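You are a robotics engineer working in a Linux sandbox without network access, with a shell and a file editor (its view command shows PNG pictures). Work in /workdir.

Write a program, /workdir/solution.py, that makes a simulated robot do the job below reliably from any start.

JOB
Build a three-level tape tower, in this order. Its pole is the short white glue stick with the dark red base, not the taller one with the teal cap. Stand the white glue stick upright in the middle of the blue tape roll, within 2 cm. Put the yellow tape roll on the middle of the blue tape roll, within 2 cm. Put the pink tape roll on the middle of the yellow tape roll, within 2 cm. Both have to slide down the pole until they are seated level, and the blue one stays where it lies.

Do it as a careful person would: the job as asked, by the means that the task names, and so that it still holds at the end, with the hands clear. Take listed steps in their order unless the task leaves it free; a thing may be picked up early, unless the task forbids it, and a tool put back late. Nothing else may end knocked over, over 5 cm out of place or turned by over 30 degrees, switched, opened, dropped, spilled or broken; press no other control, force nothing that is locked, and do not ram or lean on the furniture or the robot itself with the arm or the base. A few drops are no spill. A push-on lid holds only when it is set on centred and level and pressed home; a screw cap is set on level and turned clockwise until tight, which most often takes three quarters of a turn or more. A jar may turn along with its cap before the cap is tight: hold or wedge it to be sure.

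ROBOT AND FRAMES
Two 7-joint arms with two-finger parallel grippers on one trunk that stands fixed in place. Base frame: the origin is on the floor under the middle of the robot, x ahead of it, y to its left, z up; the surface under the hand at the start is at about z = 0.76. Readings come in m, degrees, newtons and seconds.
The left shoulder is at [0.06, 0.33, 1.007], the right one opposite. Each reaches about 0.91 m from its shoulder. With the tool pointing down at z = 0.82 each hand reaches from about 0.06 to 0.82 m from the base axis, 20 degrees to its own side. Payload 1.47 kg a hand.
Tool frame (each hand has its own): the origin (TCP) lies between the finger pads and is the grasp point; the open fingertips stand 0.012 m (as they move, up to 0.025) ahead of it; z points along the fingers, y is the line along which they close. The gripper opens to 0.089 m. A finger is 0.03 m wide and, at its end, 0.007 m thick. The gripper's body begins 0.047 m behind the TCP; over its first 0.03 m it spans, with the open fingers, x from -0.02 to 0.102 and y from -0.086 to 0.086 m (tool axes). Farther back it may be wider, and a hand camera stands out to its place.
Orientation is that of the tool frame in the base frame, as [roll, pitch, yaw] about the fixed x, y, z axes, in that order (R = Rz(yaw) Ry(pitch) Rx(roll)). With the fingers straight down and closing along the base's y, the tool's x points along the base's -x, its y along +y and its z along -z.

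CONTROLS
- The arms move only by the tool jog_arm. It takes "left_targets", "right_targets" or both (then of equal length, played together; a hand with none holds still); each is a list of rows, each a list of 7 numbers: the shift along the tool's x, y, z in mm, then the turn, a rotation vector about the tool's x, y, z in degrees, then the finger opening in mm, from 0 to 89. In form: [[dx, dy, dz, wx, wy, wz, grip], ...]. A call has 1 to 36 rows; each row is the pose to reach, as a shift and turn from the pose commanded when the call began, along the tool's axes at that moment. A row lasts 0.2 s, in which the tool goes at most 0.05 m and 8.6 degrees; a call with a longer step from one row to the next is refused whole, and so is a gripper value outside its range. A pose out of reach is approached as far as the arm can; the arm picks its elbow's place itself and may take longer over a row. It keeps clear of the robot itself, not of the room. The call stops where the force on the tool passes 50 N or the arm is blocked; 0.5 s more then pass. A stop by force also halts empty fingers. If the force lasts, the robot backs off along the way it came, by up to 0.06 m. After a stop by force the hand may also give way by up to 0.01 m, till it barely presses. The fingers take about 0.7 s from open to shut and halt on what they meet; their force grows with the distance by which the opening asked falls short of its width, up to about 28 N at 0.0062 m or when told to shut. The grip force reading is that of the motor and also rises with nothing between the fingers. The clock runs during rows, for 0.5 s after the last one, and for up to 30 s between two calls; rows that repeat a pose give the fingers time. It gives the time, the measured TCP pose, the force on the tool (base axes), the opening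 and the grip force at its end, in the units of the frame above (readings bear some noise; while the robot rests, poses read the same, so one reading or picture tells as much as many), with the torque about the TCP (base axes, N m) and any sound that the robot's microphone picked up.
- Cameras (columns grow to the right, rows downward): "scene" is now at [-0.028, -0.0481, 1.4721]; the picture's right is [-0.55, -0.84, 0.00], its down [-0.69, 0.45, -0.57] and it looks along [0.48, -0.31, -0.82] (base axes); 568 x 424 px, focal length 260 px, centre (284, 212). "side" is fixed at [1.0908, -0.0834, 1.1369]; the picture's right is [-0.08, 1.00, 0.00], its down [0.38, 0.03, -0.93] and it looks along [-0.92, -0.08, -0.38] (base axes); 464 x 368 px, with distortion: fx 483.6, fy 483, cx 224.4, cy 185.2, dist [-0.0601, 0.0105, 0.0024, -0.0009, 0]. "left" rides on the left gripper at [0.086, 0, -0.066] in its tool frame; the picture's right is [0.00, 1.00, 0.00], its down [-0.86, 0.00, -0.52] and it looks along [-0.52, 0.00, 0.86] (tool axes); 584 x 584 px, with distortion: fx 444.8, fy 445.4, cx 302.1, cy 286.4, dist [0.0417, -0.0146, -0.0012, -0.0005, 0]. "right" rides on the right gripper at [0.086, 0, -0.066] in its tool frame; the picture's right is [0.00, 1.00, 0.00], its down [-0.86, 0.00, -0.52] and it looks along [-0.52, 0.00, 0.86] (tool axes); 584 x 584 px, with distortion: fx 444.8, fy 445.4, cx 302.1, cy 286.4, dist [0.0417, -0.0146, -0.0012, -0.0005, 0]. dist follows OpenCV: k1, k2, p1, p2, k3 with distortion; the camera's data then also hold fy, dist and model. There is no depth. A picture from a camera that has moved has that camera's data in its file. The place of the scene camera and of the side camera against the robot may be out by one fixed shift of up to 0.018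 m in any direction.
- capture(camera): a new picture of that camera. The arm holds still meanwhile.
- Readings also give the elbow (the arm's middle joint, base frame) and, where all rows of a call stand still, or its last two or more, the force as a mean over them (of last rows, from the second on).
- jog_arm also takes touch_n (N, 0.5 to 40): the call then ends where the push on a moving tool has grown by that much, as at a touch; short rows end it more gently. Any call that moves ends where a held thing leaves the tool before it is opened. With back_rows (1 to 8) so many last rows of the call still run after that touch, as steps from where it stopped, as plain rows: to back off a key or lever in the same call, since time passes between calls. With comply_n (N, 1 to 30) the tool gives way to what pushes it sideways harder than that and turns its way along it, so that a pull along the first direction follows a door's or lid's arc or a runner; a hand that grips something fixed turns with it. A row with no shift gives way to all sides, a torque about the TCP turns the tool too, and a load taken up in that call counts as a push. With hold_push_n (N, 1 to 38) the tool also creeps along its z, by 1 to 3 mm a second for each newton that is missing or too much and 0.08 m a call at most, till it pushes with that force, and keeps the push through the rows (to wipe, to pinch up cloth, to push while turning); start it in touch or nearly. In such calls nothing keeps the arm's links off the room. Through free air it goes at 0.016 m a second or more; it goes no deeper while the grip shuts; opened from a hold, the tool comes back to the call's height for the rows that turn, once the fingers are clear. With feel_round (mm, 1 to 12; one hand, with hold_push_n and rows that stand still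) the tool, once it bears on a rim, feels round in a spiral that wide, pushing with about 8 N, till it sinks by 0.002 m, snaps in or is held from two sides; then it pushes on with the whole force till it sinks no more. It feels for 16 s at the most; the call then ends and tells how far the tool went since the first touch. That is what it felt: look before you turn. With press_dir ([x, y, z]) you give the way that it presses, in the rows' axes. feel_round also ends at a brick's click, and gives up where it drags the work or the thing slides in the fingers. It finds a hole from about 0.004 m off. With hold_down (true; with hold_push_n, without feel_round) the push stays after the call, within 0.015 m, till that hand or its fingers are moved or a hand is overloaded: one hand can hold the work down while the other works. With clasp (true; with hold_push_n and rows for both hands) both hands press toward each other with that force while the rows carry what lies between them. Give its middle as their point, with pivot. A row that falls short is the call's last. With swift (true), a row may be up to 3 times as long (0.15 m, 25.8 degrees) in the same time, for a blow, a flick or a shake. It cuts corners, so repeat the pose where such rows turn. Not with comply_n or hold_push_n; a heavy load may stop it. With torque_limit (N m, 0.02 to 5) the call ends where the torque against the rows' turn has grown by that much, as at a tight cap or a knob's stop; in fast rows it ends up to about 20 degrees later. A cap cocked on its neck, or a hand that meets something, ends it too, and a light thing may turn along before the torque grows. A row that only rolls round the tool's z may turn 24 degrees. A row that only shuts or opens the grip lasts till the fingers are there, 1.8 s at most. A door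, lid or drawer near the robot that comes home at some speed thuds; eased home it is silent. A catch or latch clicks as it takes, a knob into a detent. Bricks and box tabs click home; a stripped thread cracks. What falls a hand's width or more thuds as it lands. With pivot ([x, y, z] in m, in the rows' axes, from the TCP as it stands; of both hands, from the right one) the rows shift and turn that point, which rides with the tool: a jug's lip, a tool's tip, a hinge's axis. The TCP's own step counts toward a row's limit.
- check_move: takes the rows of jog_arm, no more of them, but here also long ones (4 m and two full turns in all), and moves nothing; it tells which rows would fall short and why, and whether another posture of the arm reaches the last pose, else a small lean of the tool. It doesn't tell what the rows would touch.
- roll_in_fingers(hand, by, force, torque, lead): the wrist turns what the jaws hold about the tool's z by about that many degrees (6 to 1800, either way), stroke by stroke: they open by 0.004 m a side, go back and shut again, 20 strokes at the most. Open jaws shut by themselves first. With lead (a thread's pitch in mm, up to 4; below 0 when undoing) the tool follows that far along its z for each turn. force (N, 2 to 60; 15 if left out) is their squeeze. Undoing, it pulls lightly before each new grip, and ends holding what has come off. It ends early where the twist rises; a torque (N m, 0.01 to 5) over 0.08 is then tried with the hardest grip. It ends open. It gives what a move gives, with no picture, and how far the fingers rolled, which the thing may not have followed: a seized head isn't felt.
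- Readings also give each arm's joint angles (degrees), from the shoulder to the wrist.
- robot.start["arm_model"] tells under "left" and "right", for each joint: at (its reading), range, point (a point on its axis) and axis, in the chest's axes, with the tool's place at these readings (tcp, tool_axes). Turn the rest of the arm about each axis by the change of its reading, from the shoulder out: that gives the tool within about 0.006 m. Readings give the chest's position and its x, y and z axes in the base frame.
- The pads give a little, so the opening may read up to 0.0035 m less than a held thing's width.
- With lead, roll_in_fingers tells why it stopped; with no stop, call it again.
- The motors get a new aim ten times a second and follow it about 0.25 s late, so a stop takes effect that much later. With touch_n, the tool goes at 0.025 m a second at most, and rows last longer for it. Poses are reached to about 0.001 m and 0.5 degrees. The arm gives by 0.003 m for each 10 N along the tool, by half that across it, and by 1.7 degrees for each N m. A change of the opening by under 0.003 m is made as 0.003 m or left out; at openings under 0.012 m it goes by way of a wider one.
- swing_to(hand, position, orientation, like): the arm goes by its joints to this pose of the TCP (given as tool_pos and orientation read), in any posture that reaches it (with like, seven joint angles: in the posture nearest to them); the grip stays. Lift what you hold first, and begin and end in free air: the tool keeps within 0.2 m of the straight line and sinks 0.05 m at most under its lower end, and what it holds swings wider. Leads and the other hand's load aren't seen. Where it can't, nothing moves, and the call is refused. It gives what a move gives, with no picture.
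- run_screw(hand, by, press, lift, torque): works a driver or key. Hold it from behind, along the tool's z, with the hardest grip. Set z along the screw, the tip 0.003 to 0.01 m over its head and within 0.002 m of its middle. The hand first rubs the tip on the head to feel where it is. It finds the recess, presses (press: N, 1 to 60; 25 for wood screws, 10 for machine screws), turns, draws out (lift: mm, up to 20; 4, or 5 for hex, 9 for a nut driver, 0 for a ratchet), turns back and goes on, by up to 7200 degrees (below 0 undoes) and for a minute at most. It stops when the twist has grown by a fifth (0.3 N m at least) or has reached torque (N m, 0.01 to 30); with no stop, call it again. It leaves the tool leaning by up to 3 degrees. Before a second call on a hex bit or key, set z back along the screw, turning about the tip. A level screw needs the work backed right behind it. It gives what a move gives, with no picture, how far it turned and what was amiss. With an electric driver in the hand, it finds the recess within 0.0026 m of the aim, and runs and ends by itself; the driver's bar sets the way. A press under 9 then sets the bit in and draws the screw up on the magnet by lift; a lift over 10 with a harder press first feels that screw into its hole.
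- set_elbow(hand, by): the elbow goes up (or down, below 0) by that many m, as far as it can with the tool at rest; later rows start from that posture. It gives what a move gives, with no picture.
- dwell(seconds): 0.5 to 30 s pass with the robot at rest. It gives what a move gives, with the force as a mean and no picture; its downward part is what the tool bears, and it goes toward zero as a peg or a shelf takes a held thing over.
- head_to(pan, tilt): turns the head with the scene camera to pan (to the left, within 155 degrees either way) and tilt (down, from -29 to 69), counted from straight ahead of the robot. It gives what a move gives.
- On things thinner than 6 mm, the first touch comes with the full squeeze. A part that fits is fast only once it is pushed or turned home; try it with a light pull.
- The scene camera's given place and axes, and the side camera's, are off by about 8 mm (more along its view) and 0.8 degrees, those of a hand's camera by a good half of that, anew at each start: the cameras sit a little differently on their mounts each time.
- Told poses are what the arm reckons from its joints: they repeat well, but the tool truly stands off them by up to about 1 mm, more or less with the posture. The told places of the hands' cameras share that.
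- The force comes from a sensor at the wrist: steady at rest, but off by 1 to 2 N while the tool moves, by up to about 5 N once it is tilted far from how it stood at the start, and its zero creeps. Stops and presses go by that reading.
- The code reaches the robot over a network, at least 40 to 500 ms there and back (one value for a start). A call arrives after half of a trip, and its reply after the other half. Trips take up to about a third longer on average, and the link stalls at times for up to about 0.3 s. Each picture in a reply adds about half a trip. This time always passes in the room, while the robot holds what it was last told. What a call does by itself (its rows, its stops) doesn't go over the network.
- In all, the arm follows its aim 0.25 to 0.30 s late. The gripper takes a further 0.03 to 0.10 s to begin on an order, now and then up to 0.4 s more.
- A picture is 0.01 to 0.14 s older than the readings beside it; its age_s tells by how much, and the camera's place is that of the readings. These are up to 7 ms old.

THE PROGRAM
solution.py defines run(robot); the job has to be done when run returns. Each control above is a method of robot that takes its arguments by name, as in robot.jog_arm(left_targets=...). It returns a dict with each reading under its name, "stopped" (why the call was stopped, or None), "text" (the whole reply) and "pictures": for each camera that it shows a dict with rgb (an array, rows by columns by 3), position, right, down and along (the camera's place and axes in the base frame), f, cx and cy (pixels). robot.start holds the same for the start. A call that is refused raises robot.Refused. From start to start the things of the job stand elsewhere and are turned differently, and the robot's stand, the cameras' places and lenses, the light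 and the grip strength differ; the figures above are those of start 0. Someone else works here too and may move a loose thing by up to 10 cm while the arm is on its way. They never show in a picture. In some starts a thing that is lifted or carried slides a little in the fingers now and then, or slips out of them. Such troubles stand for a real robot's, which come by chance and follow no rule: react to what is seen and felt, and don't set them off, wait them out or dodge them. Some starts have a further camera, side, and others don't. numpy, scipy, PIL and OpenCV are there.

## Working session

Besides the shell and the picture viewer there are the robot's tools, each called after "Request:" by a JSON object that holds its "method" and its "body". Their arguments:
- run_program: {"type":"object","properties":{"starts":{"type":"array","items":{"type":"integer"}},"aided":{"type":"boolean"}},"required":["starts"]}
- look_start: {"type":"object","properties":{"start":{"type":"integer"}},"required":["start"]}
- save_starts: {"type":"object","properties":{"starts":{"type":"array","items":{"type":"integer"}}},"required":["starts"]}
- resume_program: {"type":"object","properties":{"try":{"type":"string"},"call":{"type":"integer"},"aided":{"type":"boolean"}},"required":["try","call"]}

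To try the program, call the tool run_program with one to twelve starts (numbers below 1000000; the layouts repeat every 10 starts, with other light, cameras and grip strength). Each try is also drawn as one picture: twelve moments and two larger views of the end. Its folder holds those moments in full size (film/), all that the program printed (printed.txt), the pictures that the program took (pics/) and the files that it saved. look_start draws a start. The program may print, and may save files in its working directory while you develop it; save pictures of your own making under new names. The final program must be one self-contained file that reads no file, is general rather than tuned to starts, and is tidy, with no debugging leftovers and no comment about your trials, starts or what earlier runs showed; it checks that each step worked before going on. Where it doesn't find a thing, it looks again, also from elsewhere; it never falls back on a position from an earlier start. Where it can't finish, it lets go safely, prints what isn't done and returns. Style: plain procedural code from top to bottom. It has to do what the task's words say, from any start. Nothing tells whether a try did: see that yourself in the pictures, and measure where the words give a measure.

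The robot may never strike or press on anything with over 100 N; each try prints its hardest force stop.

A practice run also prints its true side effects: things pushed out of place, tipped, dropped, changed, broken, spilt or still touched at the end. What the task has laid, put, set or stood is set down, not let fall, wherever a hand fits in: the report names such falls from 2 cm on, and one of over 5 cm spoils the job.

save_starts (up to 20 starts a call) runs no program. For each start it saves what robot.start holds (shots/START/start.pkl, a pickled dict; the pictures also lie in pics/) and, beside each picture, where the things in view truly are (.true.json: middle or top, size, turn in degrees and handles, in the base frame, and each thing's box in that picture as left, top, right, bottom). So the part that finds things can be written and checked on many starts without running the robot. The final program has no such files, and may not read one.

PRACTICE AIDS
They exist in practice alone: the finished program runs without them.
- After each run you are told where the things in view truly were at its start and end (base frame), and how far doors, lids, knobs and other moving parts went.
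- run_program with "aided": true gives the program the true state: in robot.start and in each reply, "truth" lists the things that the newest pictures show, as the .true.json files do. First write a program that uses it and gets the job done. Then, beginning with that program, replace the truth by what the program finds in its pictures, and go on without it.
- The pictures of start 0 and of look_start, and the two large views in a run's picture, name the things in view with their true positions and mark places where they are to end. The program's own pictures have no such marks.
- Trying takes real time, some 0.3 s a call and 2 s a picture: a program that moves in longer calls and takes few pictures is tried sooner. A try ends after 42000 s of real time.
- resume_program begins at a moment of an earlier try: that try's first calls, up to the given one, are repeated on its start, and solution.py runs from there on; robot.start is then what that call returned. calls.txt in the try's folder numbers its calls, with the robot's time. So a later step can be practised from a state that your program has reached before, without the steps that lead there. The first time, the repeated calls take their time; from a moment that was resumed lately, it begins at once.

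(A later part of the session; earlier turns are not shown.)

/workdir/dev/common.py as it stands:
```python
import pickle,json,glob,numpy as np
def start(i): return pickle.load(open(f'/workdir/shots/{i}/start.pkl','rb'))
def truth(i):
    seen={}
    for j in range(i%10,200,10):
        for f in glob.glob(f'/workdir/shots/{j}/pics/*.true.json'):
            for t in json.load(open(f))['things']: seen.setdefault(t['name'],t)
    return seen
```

View /workdir/view/a.png

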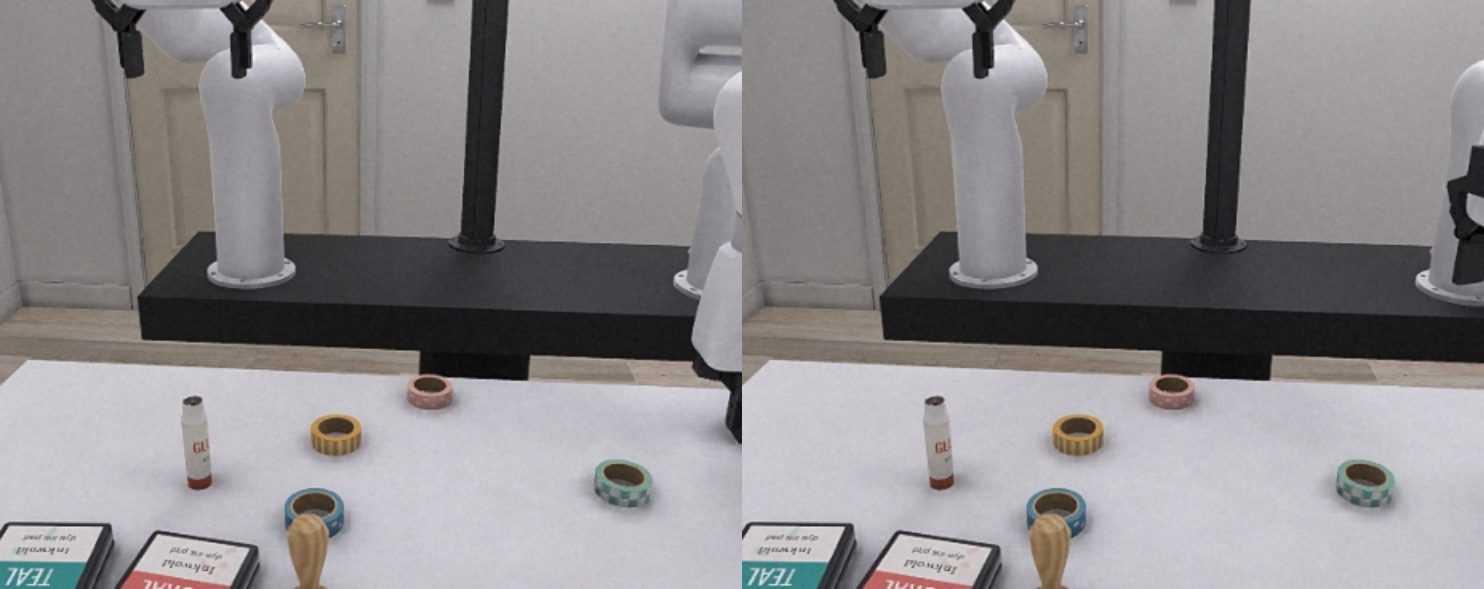

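```bash
cd /workdir && python3 -c "
import sys; sys.path.insert(0,'dev')
from common import *
for i in range(20):
    s=start(i); print(i,s['left_joint angles'],s['right_joint angles'],s['chest position'])
"
cat > solution.py <<'E'
import pickle
import numpy as np
from scipy.spatial.transform import Rotation

UP = np.array([0.0, 0.0, 1.0])
TABLE = 0.76
ROLL_H = 0.015
STICK_H = 0.074
SIDE = {"left": 1.0, "right": -1.0}
S = {}
NAMES = {"stick": "empty glue stick", "blue": "blue washi tape", "yellow": "yellow washi tape", "pink": "pink washi tape", "green": "green washi tape"}

def note(reply):
    S["reply"] = reply
    for t in reply.get("truth", []):
        S["truth"][t["name"]] = t
    return reply

def true(name):
    return np.array(S["truth"][NAMES[name]]["centre"][:2])

def tool_pose(hand):
    r = S["reply"]
    return np.array(r[hand + "_tool_pos"]), Rotation.from_euler("xyz", r[hand + "_orientation"], degrees=True).as_matrix()

def shoulder(hand):
    return np.array([0.06, 0.33 * SIDE[hand], 1.007])

def azimuth(hand, p):
    d = np.asarray(p)[:2] - shoulder(hand)[:2]
    return np.degrees(np.arctan2(d[1], d[0]))

def frame(heading, tilt):
    return Rotation.from_euler("ZYX", [heading, -tilt, 180], degrees=True).as_matrix()

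def attitude(hand):
    p, R = tool_pose(hand)
    heading = np.degrees(np.arctan2(R[0, 1], -R[1, 1]))
    wrist = S["reply"][hand + "_joint angles"][6] + azimuth(hand, p)
    heading += 360 * round((wrist - heading) / 360)
    return heading, np.degrees(np.arctan2(R[2, 0], -R[2, 2]))

def stretch(hand, p, heading, tilt):
    z = frame(heading, tilt)[:, 2]
    d = p - 0.247 * z - shoulder(hand)
    along = d @ z
    return np.hypot(np.linalg.norm(d - along * z) - 0.076, along)

def tip_reach(opening):
    return np.interp(opening, [0, 0.019, 0.045, 0.060, 0.075, 0.089], [0.0243, 0.0254, 0.0236, 0.0214, 0.0175, 0.0124])

def move(hand, p, heading=None, tilt=None, step=0.03, turn=8.0, rest=1, **guard):
    p0, _ = tool_pose(hand)
    h0, t0 = attitude(hand)
    heading = h0 if heading is None else heading
    tilt = t0 if tilt is None else tilt
    n = int(max(1, np.ceil(np.linalg.norm(p - p0) / step), np.ceil(np.hypot(heading - h0, tilt - t0) / turn)))
    way = [(p0 + (p - p0) * k / n, frame(h0 + (heading - h0) * k / n, t0 + (tilt - t0) * k / n)) for k in range(1, n + 1)]
    size = 20 if abs(heading - h0) > 150 else 34
    for first in range(0, n, size):
        base, R = tool_pose(hand)
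        rows = [[*(R.T @ (q - base) * 1000), *Rotation.from_matrix(R.T @ Q).as_rotvec(degrees=True), S["grip"][hand] * 1000] for q, Q in way[first:first + size]]
        rows += rows[-1:] * rest
        r = note(S["robot"].jog_arm(**{hand + "_targets": np.array(rows).tolist()}, **guard))
        if r["stopped"]:
            break
    q, Q = tool_pose(hand)
    print(f"  {r['time_s']} {hand} to {np.round(p,4)} h{heading:.0f} t{tilt:.0f} err {np.round((q-p)*1000,1)} {np.degrees(Rotation.from_matrix(Q.T@frame(heading,tilt)).magnitude()):.1f} j {np.round(r[hand+'_joint angles']).astype(int)} o {r[hand+'_opening']} f {r[hand+'_grasp_force']} F {r[hand+'_ft_force']} {(r['stopped'] or '')[:90]}")
    return not r["stopped"]

def grip(hand, opening):
    S["grip"][hand] = opening
    r = note(S["robot"].jog_arm(**{hand + "_targets": [[0, 0, 0, 0, 0, 0, opening * 1000]] * 2}))
    print("  grip", opening, r[hand + "_opening"], r[hand + "_grasp_force"], r[hand + "_ft_force"])

def snap(hand, tag):
    r = note(S["robot"].capture(camera=hand))
    S["log"].append(dict(tag=tag, hand=hand, pic=r["pictures"][hand], pose=tool_pose(hand), truth=r["truth"], opening=r[hand + "_opening"]))
    print(" snap", tag, [(n, t["centre"], t["tilt"]) for n in NAMES for t in r["truth"] if t["name"] == NAMES[n] and n in tag])

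def at(xy, z):
    return np.array([xy[0], xy[1], z])

def park(hand):
    p = np.array([0.40, 0.46 * SIDE[hand], 1.0])
    q, _ = tool_pose(hand)
    if np.linalg.norm(p - q) > 0.01:
        move(hand, p, azimuth(hand, p), 0, step=0.045)

def tcp_offset(name, heading, tilt):
    R = frame(heading, tilt)
    corner = 0.015 * np.sin(np.radians(abs(tilt)))
    if name == "stick":
        return UP * (0.034) - R[:, 2] * tip_reach(0.019) + R[:, 0] * 0.012 * np.sin(np.radians(tilt))
    return UP * (0.002 + corner) - R[:, 2] * tip_reach(0.045) + np.array([np.cos(np.radians(heading)), np.sin(np.radians(heading)), 0]) * corner

def run(robot):
    S.update(robot=robot, truth={}, grip={"left": 0.089, "right": 0.089}, log=[])
    note(robot.start)
    try:
        job()
    finally:
        pickle.dump(S["log"], open("log.pkl", "wb"))

def job():
    for hand in SIDE:
        p, _ = tool_pose(hand)
        q = np.array([0.42, 0.28 * SIDE[hand], 1.03])
        move(hand, q, azimuth(hand, q), 0)
    for hand in SIDE:
        move(hand, np.array([0.58, 0.17 * SIDE[hand], 1.07]), 0, 31)
        snap(hand, "survey")
        park(hand)
    calibrated = set()
    for level, name in enumerate(["stick", "yellow", "pink"]):
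        plans = []
        for hand in SIDE:
            for tilt in (0, 10, 15, 20, 25, 30):
                worst = max(stretch(hand, at(xy, z) + tcp_offset(name, azimuth(hand, xy), tilt), azimuth(hand, xy), tilt) for xy in (true(name), true("blue")) for z in (0.76, 0.86))
                if worst < 0.625:
                    plans.append((tilt + worst, hand, tilt))
        _, hand, tilt = min(plans)
        print(name, hand, tilt)
        park("left" if hand == "right" else "right")
        S["grip"][hand] = 0.089
        if hand not in calibrated:
            calibrated.add(hand)
            ref = min(["blue", "yellow", "pink"], key=lambda n: np.linalg.norm(true(n) - shoulder(hand)[:2]))
            xy = true(ref)
            az = azimuth(hand, xy)
            for b, t, z, off in [(-100, 0, 0.90, 0), (-40, 0, 0.97, -0.04), (0, 25, 0.90, -0.02), (80, 0, 0.89, 0)]:
                move(hand, at(xy + off * np.array([np.cos(np.radians(az)), np.sin(np.radians(az))]), z), az + b, t)
                snap(hand, "calib " + ref)
        width = 0.019 if name == "stick" else 0.045
        xy = true(name)
        heading = azimuth(hand, xy)
        off = tcp_offset(name, heading, tilt)
        move(hand, at(xy, 0.90) + off * [1, 1, 0], heading, tilt)
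        snap(hand, "hover " + name)
        xy = true(name)
        S["grip"][hand] = width + (0.03 if name == "stick" else 0.018)
        move(hand, at(xy, TABLE + (0.06 if name == "stick" else 0.035)) + off, heading, tilt)
        snap(hand, "near " + name)
        xy = true(name)
        move(hand, at(xy, TABLE + (0.06 if name == "stick" else 0.035)) + off, heading, tilt)
        move(hand, at(xy, TABLE) + off, heading, tilt, step=0.005, touch_n=4)
        snap(hand, "around " + name)
        grip(hand, width - 0.008)
        lift = 0.035 if name == "stick" else 0.09
        move(hand, at(xy, TABLE + lift) + off, heading, tilt, step=0.015)
        snap(hand, "lifted " + name)
        goal = true("blue")
        heading = azimuth(hand, goal)
        off = tcp_offset(name, heading, tilt)
        back = -0.04 * np.array([np.cos(np.radians(heading)), np.sin(np.radians(heading)), 0])
        move(hand, at(goal, TABLE + lift) + off + back, heading, tilt, step=0.02)
        snap(hand, "before blue " + name)
        goal = true("blue")
        move(hand, at(goal, TABLE + lift) + off, heading, tilt, step=0.02)
        snap(hand, "over blue " + name)
        seat = TABLE + level * ROLL_H
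        move(hand, at(goal, seat + 0.005) + off, heading, tilt, step=0.004, touch_n=2)
        snap(hand, "down blue " + name)
        move(hand, at(goal, seat - 0.005) + off, heading, tilt, step=0.001, touch_n=2, rest=0)
        grip(hand, width + 0.02)
        move(hand, at(goal, 0.89) + off * [1, 1, 0], heading, tilt, step=0.015)
        S["grip"][hand] = 0.089
        move(hand, at(goal, 0.90) + off * [1, 1, 0], heading, tilt)
        snap(hand, "done blue " + name)
E
```

```text
0 [40.7, -6.1, 1.7, 107.8, 0.2, 78.3, -137.7] [73.6, -49.8, -44.7, 126.0, -32.5, 93.3, -141.1] [0.0001, 0.0002, 1.007]
1 [39.5, -11.1, -13.2, 124.9, -2.8, 65.9, -152.5] [78.9, -34.2, -45.7, 121.8, -23.9, 84.0, -138.8] [-0.0001, -0.0, 1.0069]
2 [31.2, -27.3, -18.8, 130.3, -8.7, 75.8, -163.6] [55.3, -10.7, -25.8, 114.6, -4.7, 75.0, -148.8] [0.0, -0.0001, 1.007]
3 [-29.7, 16.6, 40.9, 100.6, -11.7, 67.1, -165.4] [82.0, -26.1, -49.2, 121.1, -20.0, 77.4, -139.5] [0.0001, 0.0001, 1.0071]
4 [26.2, -4.0, 4.6, 107.3, 0.3, 76.6, -149.2] [80.2, -31.1, -49.4, 127.2, -23.9, 75.5, -138.5] [-0.0, 0.0001, 1.0069]
5 [-35.4, 7.5, -2.9, 100.5, 0.4, 72.0, 141.5] [-60.9, 36.0, 88.6, 101.0, -36.6, 80.2, -145.5] [-0.0, -0.0001, 1.007]
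6 [34.4, -14.0, -24.9, 131.0, -6.7, 61.9, -166.7] [3.4, 9.9, 25.3, 98.2, -4.4, 72.8, -150.3] [-0.0001, 0.0001, 1.007]
7 [-38.8, -32.4, 22.3, 128.3, 11.8, 82.3, 158.6] [25.5, 7.5, 14.4, 93.5, -2.0, 79.2, -139.7] [-0.0002, -0.0001, 1.007]
8 [93.5, -26.9, -69.8, 120.4, -26.6, 71.5, -144.9] [-25.6, 28.4, 47.7, 90.9, -22.0, 70.4, -153.8] [0.0, -0.0001, 1.0068]
9 [31.0, -25.1, -18.9, 128.8, -8.2, 75.3, -164.1] [83.2, -19.8, -50.4, 118.8, -15.7, 74.7, -141.2] [0.0001, 0.0003, 1.007]
10 [26.9, 2.2, 8.1, 108.1, -0.3, 69.9, -144.9] [-72.2, -30.8, 45.5, 119.7, 21.6, 83.4, 146.3] [0.0, -0.0001, 1.0069]
11 [37.2, -23.7, -16.4, 126.8, -6.7, 76.2, -156.2] [83.3, -18.6, -51.5, 121.8, -15.4, 70.8, -141.4] [0.0001, 0.0002, 1.007]
12 [-57.9, -35.5, 45.3, 127.6, 24.9, 80.1, 156.9] [35.2, -10.7, 4.0, 113.9, 0.8, 76.8, -141.1] [-0.0001, 0.0002, 1.0071]
13 [36.4, -25.0, -16.1, 124.6, -6.8, 79.7, -156.9] [40.1, -7.5, -11.0, 116.5, -1.5, 70.8, -150.3] [-0.0001, 0.0, 1.0071]
14 [49.1, -10.8, -20.3, 113.2, -3.8, 77.0, -150.0] [72.9, -43.9, -41.6, 127.0, -27.5, 88.9, -139.1] [0.0001, 0.0, 1.0071]
15 [-35.3, 7.6, -3.0, 101.2, 0.4, 71.1, 141.4] [88.3, -14.5, -69.4, 123.7, -15.4, 62.4, -153.1] [0.0, 0.0001, 1.007]
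16 [28.7, -30.3, -19.0, 129.6, -9.6, 79.4, -166.1] [27.0, -1.8, 4.4, 116.9, 0.1, 64.9, -148.6] [0.0001, -0.0001, 1.0068]
17 [-55.2, -35.4, 40.1, 126.2, 22.2, 82.8, 156.4] [26.9, -1.9, 5.4, 110.6, 0.2, 71.3, -147.8] [-0.0001, -0.0, 1.007]
18 [87.3, -29.1, -68.4, 127.7, -29.5, 66.9, -145.8] [-76.3, 22.1, 95.2, 109.9, -23.0, 73.5, -153.7] [-0.0001, 0.0, 1.0068]
19 [89.3, -29.9, -66.8, 122.9, -28.8, 72.1, -144.8] [41.4, -7.1, -12.9, 121.8, -1.8, 65.1, -150.6] [0.0002, 0.0002, 1.007]
```

Request:
{"method": "run_program", "body": {"starts": [9], "aided": true}}

```text
start 9: the program crashed; ended at 10 s after 4 calls; force stops 0; side effects: none; picture: runs/003_start9/film.png
truly, at the start (base frame, m): empty glue stick middle [0.782, 0.144, 0.797], turned 174.0 degrees; white craft table top [0.95, 0.3, 0.76], turned -90.0 degrees; yellow washi tape middle [0.555, 0.347, 0.767], turned -49.0 degrees; blue washi tape middle [0.712, 0.007, 0.767], turned -90.0 degrees; pink washi tape middle [0.631, -0.175, 0.767], turned -129.0 degrees; green washi tape middle [0.67, 0.286, 0.767], turned -90.0 degrees; ink blending tool middle [0.82, -0.15, 0.797], turned -90.0 degrees
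truly, at the end (base frame, m): empty glue stick middle [0.782, 0.144, 0.797], turned 174.0 degrees; white craft table top [0.95, 0.3, 0.76], turned -90.0 degrees; yellow washi tape middle [0.555, 0.347, 0.767], turned -49.0 degrees; blue washi tape middle [0.712, 0.007, 0.767], turned -90.0 degrees; pink washi tape middle [0.631, -0.175, 0.767], turned -129.0 degrees; green washi tape middle [0.67, 0.286, 0.767], turned -90.0 degrees
  6.0 left to [0.42 0.28 1.03] h-8 t0 err [-0.5  0.4 -0.7] 0.2 j [  2 -23   5 129   2  74  -2] o 0.0887 f 0.1 F [-0.1, -0.4, 0.3] 
Traceback (most recent call last):
  File "solution.py", line 101, in run
    job()
    ~~~^^
  File "solution.py", line 109, in job
    move(hand, q, azimuth(hand, q), 0)
    ~~~~^^^^^^^^^^^^^^^^^^^^^^^^^^^^^^
  File "solution.py", line 64, in move
    r = note(S["robot"].jog_arm(**{hand + "_targets": np.array(rows).tolist()}, **guard))
             ~~~~~~~~~~~~~~~~~~^^^^^^^^^^^^^^^^^^^^^^^^^^^^^^^^^^^^^^^^^^^^^^^^^^^^^^^^^
Refused: row 1 steps farther than a row can; nothing moved
```

```bash
cd /workdir && python3 - <<'E'
s=open('solution.py').read()
a=s.index("    p0, _ = tool_pose(hand)\n    h0, t0"); b=s.index("    q, Q = tool_pose(hand)\n    print")
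s=s[:a]+'''    h0, t0 = attitude(hand)
    heading = h0 if heading is None else heading
    tilt = t0 if tilt is None else tilt
    for _ in range(6):
        p0, R = tool_pose(hand)
        h0, t0 = attitude(hand)
        n = int(max(1, np.ceil(np.linalg.norm(p - p0) / step), np.ceil(np.hypot(heading - h0, tilt - t0) / turn)))
        count = min(n, 20 if abs(heading - h0) > 150 else 34)
        rows = []
        for part in np.arange(1, count + 1) / n:
            Q = frame(h0 + (heading - h0) * part, t0 + (tilt - t0) * part)
            rows.append([*(R.T @ (p - p0) * part * 1000), *Rotation.from_matrix(R.T @ Q).as_rotvec(degrees=True), S["grip"][hand] * 1000])
        rows += rows[-1:] * rest
        r = note(S["robot"].jog_arm(**{hand + "_targets": np.array(rows).tolist()}, **guard))
        if r["stopped"] or count == n:
            break
        print("   part", hand, attitude(hand), h0 + (heading - h0) * part, r[hand+'_joint angles'], r['text'][-200:].replace('\\n','|'))
'''+s[b:]
s=s.replace("turn=8.0","turn=7.5")
open('solution.py','w').write(s)
E
```

```text
(no output)
```

Request:
{"method": "run_program", "body": {"starts": [9], "aided": true}}

```text
start 9: the program crashed; ended at 12 s after 6 calls; force stops 0; side effects: none; picture: runs/004_start9/film.png
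truly, at the start (base frame, m): empty glue stick middle [0.782, 0.144, 0.797], turned 174.0 degrees; white craft table top [0.95, 0.3, 0.76], turned -90.0 degrees; yellow washi tape middle [0.555, 0.347, 0.767], turned -49.0 degrees; blue washi tape middle [0.712, 0.007, 0.767], turned -90.0 degrees; pink washi tape middle [0.631, -0.175, 0.767], turned -129.0 degrees; green washi tape middle [0.67, 0.286, 0.767], turned -90.0 degrees; ink blending tool middle [0.82, -0.15, 0.797], turned -90.0 degrees
truly, at the end (base frame, m): empty glue stick middle [0.782, 0.144, 0.797], turned 174.0 degrees; white craft table top [0.95, 0.3, 0.76], turned -90.0 degrees; yellow washi tape middle [0.555, 0.347, 0.767], turned -49.0 degrees; blue washi tape middle [0.712, 0.007, 0.767], turned -90.0 degrees; pink washi tape middle [0.631, -0.175, 0.767], turned -129.0 degrees; green washi tape middle [0.67, 0.286, 0.767], turned -90.0 degrees
   part left (np.float64(-30.100174533013814), np.float64(0.10000015230859392)) -30.35405452431172 [5.4, -22.6, 2.1, 128.8, 1.0, 73.8, -23.0] 4]|left joints allow a turn about the tool's z of: [160.0, -270.0]|chest position: [0.0001, 0.0003, 1.007]|chest axes: [[1.0, 0.0, 0.0], [0.0, 1.0, 0.0], [0.0, 0.0, 1.0]]|head pan, tilt: [-12.6, 51.4]
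  6.2 left to [0.42 0.28 1.03] h-8 t0 err [0.2 0.3 0.3] 0.4 j [  2 -23   5 129   2  74  -2] o 0.0887 f 0.1 F [-0.1, -0.3, 0.2] 
   part right (np.float64(-97.90017453301381), np.float64(-0.10000015230859392)) -35.45602869003196 [158.8, -108.1, -26.4, 114.1, -81.5, 154.6, -175.2] nts allow a turn about the tool's z of: [360.0, 0.0]|chest position: [0.0002, 0.0005, 1.007]|chest axes: [[1.0, 0.0001, 0.0], [-0.0001, 1.0, -0.0002], [0.0, 0.0002, 1.0]]|head pan, tilt: [-12.6, 51.4]
  10.0 right to [ 0.42 -0.28  1.03] h8 t0 err [ 9.8 72.  -0.5] 105.9 j [ 158 -108  -26  114  -81  155 -175] o 0.0887 f 0.0 F [0.4, 0.0, -0.2] 
  12.2 left to [0.58 0.17 1.07] h0 t31 err [-0.1 -1.  -0.6] 0.3 j [  1  -8  18 120 -12  39  27] o 0.0887 f 0.2 F [-0.2, 0.1, -0.1] 
Traceback (most recent call last):
  File "solution.py", line 104, in run
    job()
    ~~~^^
  File "solution.py", line 115, in job
    snap(hand, "survey")
    ~~~~^^^^^^^^^^^^^^^^
  File "solution.py", line 81, in snap
    S["log"].append(dict(tag=tag, hand=hand, pic=r["pictures"][hand], pose=tool_pose(hand), truth=r["truth"], opening=r[hand + "_opening"]))
                                                                           ~~~~~~~~~^^^^^^
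  File "solution.py", line 24, in tool_pose
    return np.array(r[hand + "_tool_pos"]), Rotation.from_euler("xyz", r[hand + "_orientation"], degrees=True).as_matrix()
                    ~^^^^^^^^^^^^^^^^^^^^
KeyError: 'left_tool_pos'
```

```bash
cd /workdir && python3 - <<'E'
s=open('solution.py').read()
s=s.replace('''wrist = S["reply"][hand + "_joint angles"][6] + azimuth''','''wrist = SIDE[hand] * S["reply"][hand + "_joint angles"][6] + azimuth''')
s=s.replace('''    S["reply"] = reply
''','''    S["reply"].update(reply)
''').replace('log=[])','log=[], reply={})').replace('opening=r[hand + "_opening"]))','opening=S["reply"][hand + "_opening"]))')
s=s.replace('''        print("   part", hand, attitude(hand), h0 + (heading - h0) * part, r[hand+'_joint angles'], r['text'][-200:].replace('\\n','|'))
''','')
open('solution.py','w').write(s)
E
```

```text
(no output)
```

Request:
{"method": "run_program", "body": {"starts": [9], "aided": true}}

```text
start 9: the program ran to its end; ended at 129 s after 90 calls; force stops 0; side effects: none; picture: runs/005_start9/film.png
truly, at the start (base frame, m): empty glue stick middle [0.782, 0.144, 0.797], turned 174.0 degrees; white craft table top [0.95, 0.3, 0.76], turned -90.0 degrees; yellow washi tape middle [0.555, 0.347, 0.767], turned -49.0 degrees; blue washi tape middle [0.712, 0.007, 0.767], turned -90.0 degrees; pink washi tape middle [0.631, -0.175, 0.767], turned -129.0 degrees; green washi tape middle [0.67, 0.286, 0.767], turned -90.0 degrees; ink blending tool middle [0.82, -0.15, 0.797], turned -90.0 degrees
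truly, at the end (base frame, m): empty glue stick middle [0.712, 0.006, 0.797], turned 162.0 degrees; white craft table top [0.95, 0.3, 0.76], turned -90.0 degrees; yellow washi tape middle [0.712, 0.006, 0.782], turned -73.0 degrees; blue washi tape middle [0.712, 0.007, 0.767], turned -90.0 degrees; pink washi tape middle [0.712, 0.007, 0.797], turned -116.0 degrees; ink blending tool middle [0.82, -0.15, 0.797], turned -90.0 degrees; paste spatula middle [0.891, -0.072, 0.769], turned 6.0 degrees; coral ink pad lid middle [0.812, -0.232, 0.773], turned -97.0 degrees; rainbow binder page middle [0.955, 0.121, 0.761], its own corners [[0.85, 0.194, 0.761], [0.85, 0.048, 0.761], [1.06, 0.048, 0.761], [1.06, 0.193, 0.761]], 100% lying open; green washi tape middle [0.67, 0.286, 0.767], turned -90.0 degrees; mint card middle [0.97, -0.185, 0.76], its own corners [[0.892, -0.137, 0.761], [0.896, -0.239, 0.761], [1.048, -0.234, 0.761], [1.044, -0.132, 0.761]], 100% lying open; teal ink pad lid middle [0.807, -0.331, 0.773], turned -85.0 degrees; leaf stencil middle [0.94, 0.271, 0.761], its own corners [[0.86, 0.344, 0.761], [0.867, 0.191, 0.762], [1.019, 0.198, 0.762], [1.012, 0.351, 0.762]], 100% lying open; tall verse card middle [0.948, 0.267, 0.761], its own corners [[0.901, 0.303, 0.761], [0.901, 0.23, 0.761], [0.995, 0.23, 0.761], [0.995, 0.303, 0.761]], 100% lying open; striped binder page middle [0.952, 0.266, 0.761], its own corners [[0.845, 0.336, 0.761], [0.85, 0.189, 0.762], [1.059, 0.196, 0.761], [1.054, 0.344, 0.761]], 100% lying open
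75, 0.767], 0)]
  102.8 right to [ 0.631 -0.175  0.89 ] h95 t0 err [-0.8 -0.5  0. ] 0.1 j [ 16  27  -2  93   1  59 -81] o 0.0887 f 0.2 F [0.2, 0.0, -0.4] 
 snap calib pink [('pink', [0.631, -0.175, 0.767], 0)]
  105.8 right to [ 0.6296 -0.1754  0.9   ] h15 t10 err [0.3 0.5 0.1] 0.3 j [ 27  20 -13 105   7  45  -5] o 0.0887 f 0.1 F [0.2, 0.2, -0.4] 
 snap hover pink [('pink', [0.631, -0.175, 0.767], 0)]
  107.3 right to [ 0.6296 -0.1754  0.8228] h15 t10 err [ 0.8 -0.3 -0.2] 0.4 j [ 26  27 -11 109   8  34  -6] o 0.0629 f 0.1 F [0.1, 0.0, -0.3] 
 snap near pink [('pink', [0.631, -0.175, 0.767], 0)]
  108.4 right to [ 0.6296 -0.1754  0.8228] h15 t10 err [-0.5 -0.  -0. ] 0.3 j [ 25  27 -11 109   9  34  -6] o 0.0629 f 0.0 F [0.1, 0.0, -0.2] 
  110.6 right to [ 0.6296 -0.1754  0.7878] h15 t10 err [-0.2 -0.1  0.1] 0.5 j [ 25  31 -10 110   9  30  -6] o 0.0629 f 0.1 F [0.2, 0.1, -0.4] 
 snap around pink [('pink', [0.631, -0.175, 0.767], 0)]
  grip 0.037 0.0418 20.4 [0.1, 0.1, -0.3]
  114.4 right to [ 0.6296 -0.1754  0.8778] h15 t10 err [-0.1 -0.6  0.3] 0.3 j [ 25  22 -11 107   7  42  -5] o 0.0418 f 19.8 F [0.2, 0.3, -0.3] 
 snap lifted pink [('pink', [0.631, -0.175, 0.857], 1)]
  117.1 right to [ 0.6751 -0.0121  0.8778] h27 t10 err [ 0.5  0.7 -0.7] 0.3 j [33 42 -8 75  6 54 -3] o 0.0418 f 19.6 F [0.0, 0.2, -0.3] 
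 snap before blue pink [('blue', [0.712, 0.007, 0.767], 0), ('pink', [0.677, -0.011, 0.856], 0)]
  118.4 right to [0.7107 0.0063 0.8778] h27 t10 err [-0.1 -0.3 -0.1] 0.2 j [31 53 -7 56  6 61 -3] o 0.0418 f 19.9 F [0.1, 0.2, -0.8] 
 snap over blue pink [('blue', [0.712, 0.007, 0.767], 0), ('pink', [0.712, 0.007, 0.857], 0)]
  122.0 right to [0.7107 0.0063 0.8228] h27 t10 err [-0.1 -0.1  0.1] 0.2 j [31 56 -6 60  7 55 -3] o 0.0418 f 20.2 F [0.2, 0.0, -0.5] 
 snap down blue pink [('blue', [0.712, 0.007, 0.767], 0), ('pink', [0.712, 0.007, 0.802], 0)]
  124.5 right to [0.7107 0.0063 0.8128] h27 t10 err [ 0.  -0.   5.4] 0.2 j [31 56 -6 60  7 54 -3] o 0.0418 f 19.7 F [0.5, 0.4, 0.3] stopped in row 9 (right hand): the force on the tool changed by as much as was asked; the 
  grip 0.065 0.0648 0.0 [0.2, 0.1, -0.4]
  127.7 right to [0.7107 0.0063 0.89  ] h27 t10 err [-0.2 -0.9  0.2] 0.6 j [30 53 -6 54  6 64 -2] o 0.0648 f 0.0 F [0.0, 0.4, -0.1] 
  128.7 right to [0.7107 0.0063 0.9   ] h27 t10 err [-0.2 -0.1 -0.4] 0.2 j [30 52 -6 54  6 64 -2] o 0.0887 f 0.1 F [0.1, 0.0, -0.3] 
 snap done blue pink [('blue', [0.712, 0.007, 0.767], 0), ('pink', [0.712, 0.007, 0.797], 0)]
```

```bash
cd /workdir; ls runs/005_start9; head -c 6500 runs/005_start9/printed.txt | cut -c1-170
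```

```text
calls.txt
film
film.png
log.pkl
pics
printed.txt
solution.py
  6.2 left to [0.42 0.28 1.03] h-8 t0 err [0.2 0.3 0.3] 0.4 j [  2 -23   5 129   2  74  -2] o 0.0887 f 0.1 F [-0.1, -0.3, 0.2] 
  12.4 right to [ 0.42 -0.28  1.03] h8 t0 err [ 0.4 -0.2 -0.4] 0.2 j [ 41 -26 -28 128 -12  75  11] o 0.0887 f 0.0 F [0.2, 0.2, -0.1] 
  14.6 left to [0.58 0.17 1.07] h0 t31 err [-0.4 -0.2 -0.6] 0.4 j [  1  -8  18 120 -12  39  27] o 0.0887 f 0.2 F [0.1, -0.1, 0.0] 
 snap survey []
  17.2 left to [0.4  0.46 1.  ] h21 t0 err [-0.2  0.6 -0.7] 0.2 j [-12 -22  -8 133  -3  69   3] o 0.0887 f 0.1 F [-0.2, -0.3, 0.0] 
  19.4 right to [ 0.58 -0.17  1.07] h0 t31 err [-0.1  0.  -0.4] 0.3 j [ 40  -8 -19 120 -21  40  33] o 0.0887 f 0.1 F [0.3, 0.0, -0.4] 
 snap survey []
  21.9 right to [ 0.4  -0.46  1.  ] h-21 t0 err [ 0.1 -0.9  0.5] 0.1 j [ 26 -29 -40 132 -19  72  17] o 0.0887 f 0.0 F [-0.1, -0.1, 0.3] 
stick left 15
  25.9 left to [0.555 0.347 0.9  ] h-98 t0 err [ 0.1 -0.6 -0.8] 0.4 j [   3    9   -5  117    1   54 -101] o 0.0887 f 0.1 F [-0.1, 0.0, 0.1] 
 snap calib yellow [('yellow', [0.555, 0.347, 0.767], 0)]
  28.6 left to [0.515  0.3456 0.97  ] h-38 t0 err [-0.9  0.4  0.8] 0.4 j [  5  -3  -6 120   0  63 -40] o 0.0887 f 0.0 F [-0.1, -0.2, 0.1] 
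 snap calib yellow [('yellow', [0.555, 0.347, 0.767], 0)]
  30.9 left to [0.535  0.3463 0.9   ] h2 t25 err [ 0.3  0.1 -1.2] 0.4 j [  0  -6  -3 146  -1  15   1] o 0.0887 f 0.1 F [0.0, 0.0, 0.0] 
 snap calib yellow [('yellow', [0.555, 0.347, 0.767], 0)]
  34.1 left to [0.555 0.347 0.89 ] h82 t0 err [-0.5  0.4  0.7] 0.4 j [ -3  10   1 118   0  52  80] o 0.0887 f 0.1 F [0.0, -0.2, 0.1] 
 snap calib yellow [('yellow', [0.555, 0.347, 0.767], 0)]
  37.8 left to [0.7785 0.1449 0.9   ] h-14 t15 err [ 0.1 -1.4 -0.4] 0.4 j [  5  51  18  60 -17  57   7] o 0.0887 f 0.1 F [0.0, -0.3, 0.1] 
 snap hover stick [('stick', [0.782, 0.144, 0.797], 0)]
  38.9 left to [0.7785 0.1449 0.8793] h-14 t15 err [-0.3 -0.1 -0.8] 0.4 j [  4  51  18  62 -16  54   8] o 0.0487 f 0.0 F [0.0, 0.0, 0.0] 
 snap near stick [('stick', [0.782, 0.144, 0.797], 0)]
  39.9 left to [0.7785 0.1449 0.8793] h-14 t15 err [0.3 1.  0.7] 0.4 j [  4  51  17  62 -17  54   7] o 0.0487 f 0.0 F [-0.2, -0.3, -0.3] 
  43.3 left to [0.7785 0.1449 0.8193] h-14 t15 err [-0.7 -0.5 -0.2] 0.3 j [  5  55  16  65 -17  47   8] o 0.0487 f 0.0 F [0.1, -0.3, -0.4] 
 snap around stick [('stick', [0.782, 0.144, 0.797], 0)]
  grip 0.011 0.0189 15.0 [0.0, -0.2, 0.0]
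  46.2 left to [0.7785 0.1449 0.8543] h-14 t15 err [-0.3 -0.2 -0.1] 0.2 j [  5  53  17  63 -16  51   8] o 0.0189 f 14.5 F [0.1, -0.2, -0.1] 
 snap lifted stick [('stick', [0.782, 0.143, 0.833], 0)]
  48.6 left to [0.673  0.0263 0.8543] h-26 t15 err [ 0.  -0.8 -0.6] 0.4 j [ 10  40  22  86 -21  42  12] o 0.0189 f 14.1 F [0.0, -0.3, 0.0] 
 snap before blue stick [('stick', [0.676, 0.024, 0.83], 0), ('blue', [0.712, 0.007, 0.767], 0)]
  49.9 left to [0.7088 0.0086 0.8543] h-26 t15 err [0.  0.8 0.1] 0.3 j [ 12  48  21  72 -20  48  10] o 0.0189 f 14.2 F [-0.4, 0.0, -0.2] 
 snap over blue stick [('stick', [0.712, 0.007, 0.83], 0), ('blue', [0.712, 0.007, 0.767], 0)]
  52.4 left to [0.7088 0.0086 0.8243] h-26 t15 err [ 0.6 -0.3  0.1] 0.3 j [ 13  51  20  72 -21  45  11] o 0.0189 f 15.4 F [-0.1, -0.1, 0.0] 
 snap down blue stick [('stick', [0.712, 0.006, 0.8], 0), ('blue', [0.712, 0.007, 0.767], 0)]
  54.5 left to [0.7088 0.0086 0.8143] h-26 t15 err [ 0.7 -0.2  6.9] 0.3 j [ 13  51  20  73 -21  44  11] o 0.0189 f 14.8 F [0.0, -0.2, 0.7] stopped in row 7 (left hand): t
  grip 0.039 0.0387 0.1 [-0.1, -0.4, 0.2]
  57.5 left to [0.7088 0.0086 0.89  ] h-26 t15 err [-0.6  0.   0.5] 0.5 j [ 13  46  21  69 -19  52  10] o 0.0387 f 0.2 F [0.1, 0.2, 0.1] 
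  58.5 left to [0.7088 0.0086 0.9   ] h-26 t15 err [ 0.4  0.  -0.6] 0.2 j [ 13  46  21  68 -18  54   9] o 0.0883 f 0.0 F [-0.4, -0.3, -0.1] 
 snap done blue stick [('stick', [0.712, 0.006, 0.797], 0), ('blue', [0.712, 0.007, 0.767], 0)]
yellow left 10
  61.9 left to [0.5535 0.3469 0.9   ] h2 t10 err [0.8 1.3 0.3] 0.5 j [-15   3  13 128   0  39   0] o 0.0883 f 0.0 F [-0.1, 0.0, 0.2] 
 snap hover yellow [('yellow', [0.555, 0.347, 0.767], 0)]
  63.4 left to [0.5535 0.3469 0.8228] h2 t10 err [ 0.1 -0.1 -0.9] 0.3 j [-14  12  12 132  -6  26   4] o 0.0632 f 0.0 F [0.2, 0.1, 0.2] 
 snap near yellow [('yellow', [0.555, 0.347, 0.767], 0)]
  64.5 left to [0.5535 0.3469 0.8228] h2 t10 err [ 0.2 -0.4  0.7] 0.3 j [-14  12  12 132  -5  26   4] o 0.0632 f 0.1 F [-0.2, -0.3, 0.0] 
  66.9 left to [0.5535 0.3469 0.7878] h2 t10 err [ 0.3 -0.   0.2] 0.3 j [-13  17  10 132  -8  21   6] o 0.0632 f 0.1 F [0.0, 0.1, 0.0] 
 snap around yellow [('yellow', [0.555, 0.347, 0.767], 0)]
  grip 0.037 0.0415 19.8 [0.0, -0.1, 0.3]
  70.8 left to [0.5535 0.3469 0.8778] h2 t10 err [-0.4  0.6 -0.2] 0.2 j [-14   5  12 130  -2  35   2] o 0.0415 f 19.7 F [0.0, -0.1, 0.0] 
 snap lifted yellow [('yellow', [0.555, 0.347, 0.857], 0)]
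  75.3 left to [0.6748 0.0254 0.8778] h-26 t10 err [-1.8 -0.6  0.1] 0.5 j [ 11  42  22  77 -18  54   9] o 0.0412 f 19.1 F [0.3, -0.3, 0.4] 
 snap before blue yellow [('blue', [0.712, 0.007, 0.767], 0), ('yellow', [0.674, 0.024, 0.857], 0)]
  76.7 left to [0.7107 0.0077 0.8778] h-26 t10 err [-0.5  0.   0.1] 0.3 j [ 15  52  20  60 -18  61   8] o 0.0412 f 18.5 F [-0.1, 0.0, 0.2] 
 snap over blue yellow [('blue', [0.712, 0.007, 0.767], 0), ('yellow', [0.711, 0.006, 0.857], 0)]
  81.2 left to [0.7107 0.0077 0.8078] h-26 t10 err [ 0.3 -0.5  0.4] 0.2 j [ 16  57  19  62 -19  54   9] o 0.0412 f 19.6 F [0.2, 0.1, 0.2] 
 snap down blue yellow [('blue', [0.712, 0.007, 0.767], 0), ('yellow', [0.712, 0.006, 0.788], 0)]
  83.5 left to [0.7107 0.0077 0.7978] h-26 t10 err [ 0.2 -0.1  5.3] 0.2 j [ 16  57  19  62 -19  53   9] o 0.0412 f 18.5 F [0.2, -0.1, 0.9] stopped in row 8 (left hand): t
  grip 0.065 0.0651 0.0 [0.2, 0.3, 0.2]
  86.7 left to [0.7107 0.0077 0.89  ] h-26 t10 err [-0.2  0.1  0.6] 0.1 j [ 16  52  20  58 -17  63   7] o 0.0651 f 0.1 F [-0.2, -0.1, 0.3] 
  87.7 left to [0.7107 0.0077 0.9   ] h-26 t10 err [-0.2  0.5 -0.3] 0.1 j [ 16  51  20  57 -17  64   7] o 0.0887 f 0.0 F [-0.2, 0.0, 0.2] 
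 snap done blue yellow [('blue', [0.712, 0.007, 0.767], 0), ('yellow', [0.712, 0.006, 0.782], 0)]
pink right 10
  91.3 left to [0.4  0.46 1.  ] h21 t0 err [ 0.5  0.3 -0.2] 0.1 j [-19 -22  -2 133  -1  69   0] o 0.0887 f 0.0 F [-0.3, -0.1, 0.1] 
  94.7 right to [ 0.631 -0.175  0.9  ] h-85 t0 err [-0.1 -0.2 -0.6] 0.3 j [ 37 
```

```bash
cd /workdir; ls runs; cat > dev/sheet.py <<'E'
import sys,pickle,cv2,numpy as np
def sheet(items,out,size=350,cols=4):
    ims=[]
    for tag,rgb in items:
        im=cv2.resize(np.ascontiguousarray(rgb[...,::-1]),(size,size),interpolation=cv2.INTER_AREA if rgb.shape[0]>size else cv2.INTER_CUBIC)
        cv2.putText(im,tag,(3,14),0,.45,(0,0,255),1,cv2.LINE_AA); ims.append(im)
    while len(ims)%cols: ims.append(np.zeros_like(ims[0]))
    cv2.imwrite(out,np.vstack([np.hstack(ims[i:i+cols]) for i in range(0,len(ims),cols)]))
if __name__=='__main__':
    L=pickle.load(open(sys.argv[1]+'/log.pkl','rb'))
    idx=[int(a) for a in sys.argv[2].split(',')]
    sheet([(f"{i} {L[i]['tag']}",L[i]['pic']['rgb']) for i in idx],'/workdir/view/a.png')
E
python3 dev/sheet.py runs/005_start9 0,1,6,7,8,9,10,11,12,13,15,17,18,19,20,33
```

```text
002_start0
003_start9
004_start9
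005_start9
```

View /workdir/view/a.png

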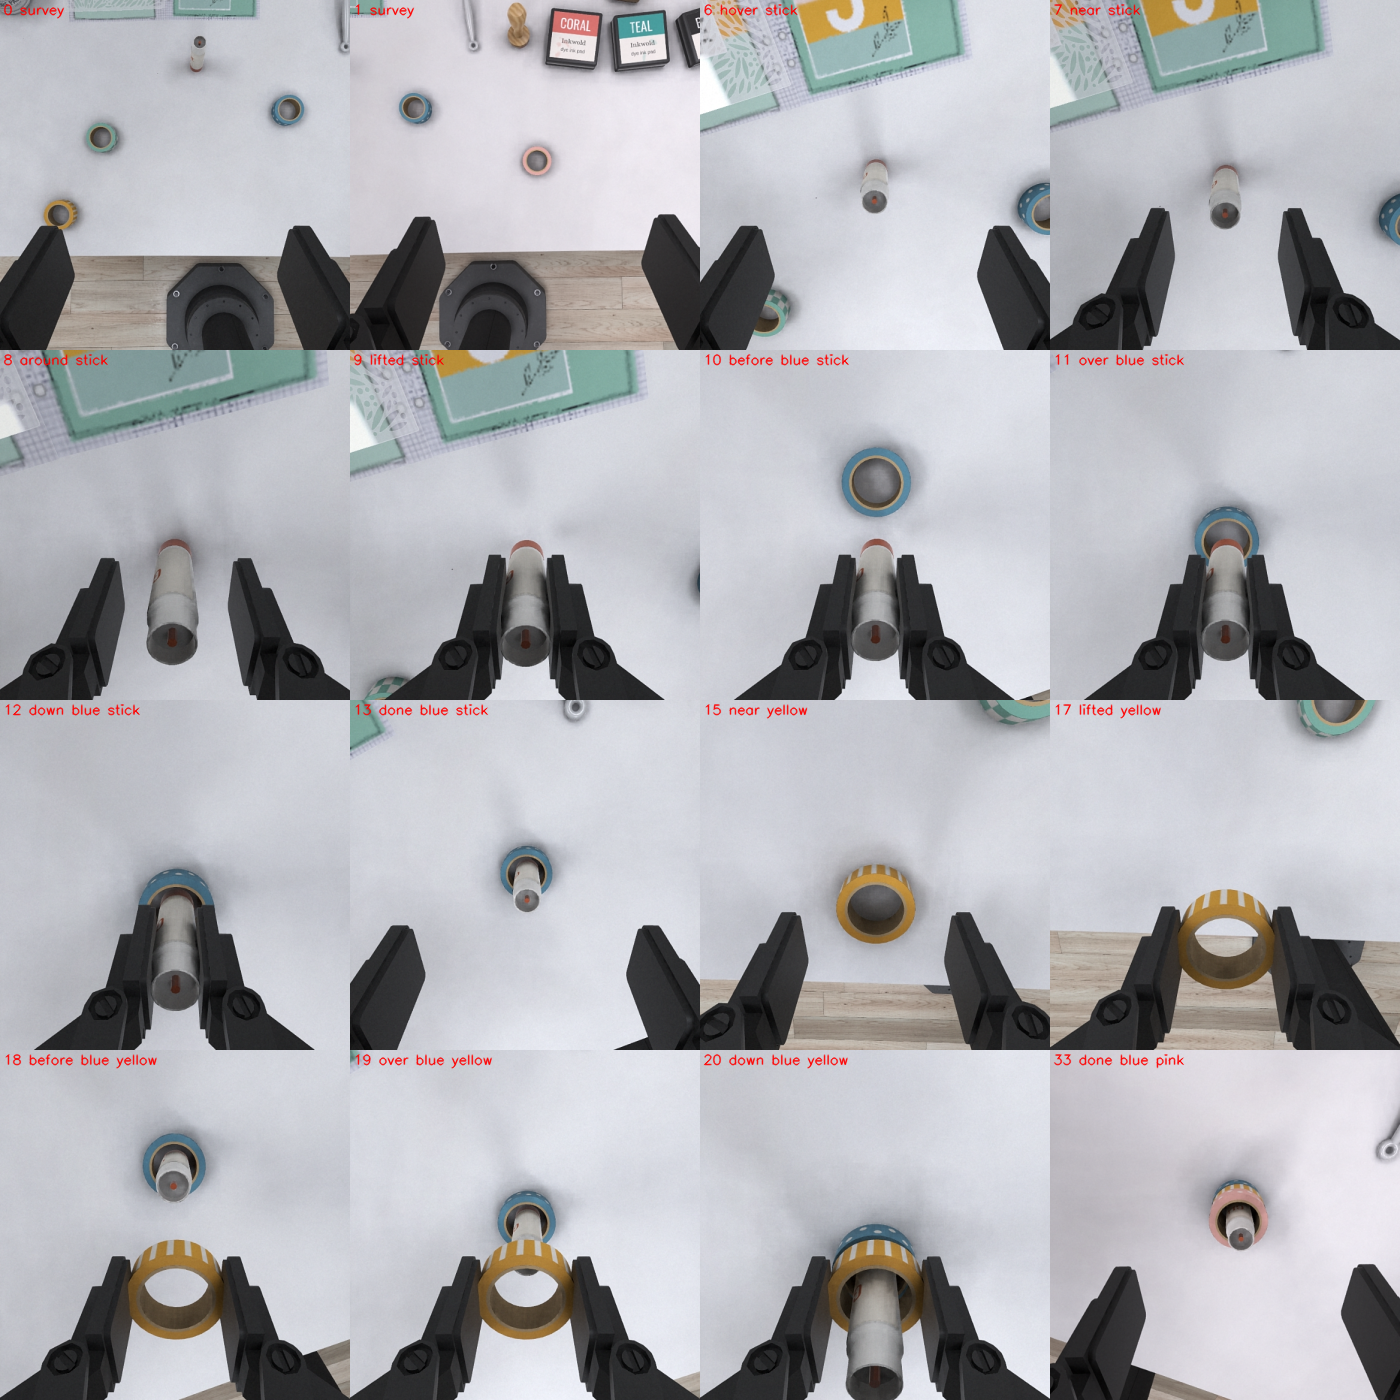

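```bash
cd /workdir && python3 - <<'E'
s=open('solution.py').read()
s=s.replace('def note(reply):','''def print(*a):
    with open("detail.txt", "a") as f:
        f.write(" ".join(str(b) for b in a) + "\\n")

def note(reply):''')
s=s.replace("{(r['stopped'] or '')[:90]}\")","{(r['stopped'] or '')[:120]} {[ (k,v) for k,v in r.items() if 'sound' in k or 'hear' in k or 'micro' in k]}\")\n    S.setdefault('texts',[]).append(r['text'])")
s=s.replace('''pickle.dump(S["log"], open("log.pkl", "wb"))''','''pickle.dump(S["log"], open("log.pkl", "wb"))
        pickle.dump(S["texts"], open("texts.pkl", "wb"))''')
open('solution.py','w').write(s)
E
cp solution.py dev/aided1.py
```

```text
(no output)
```

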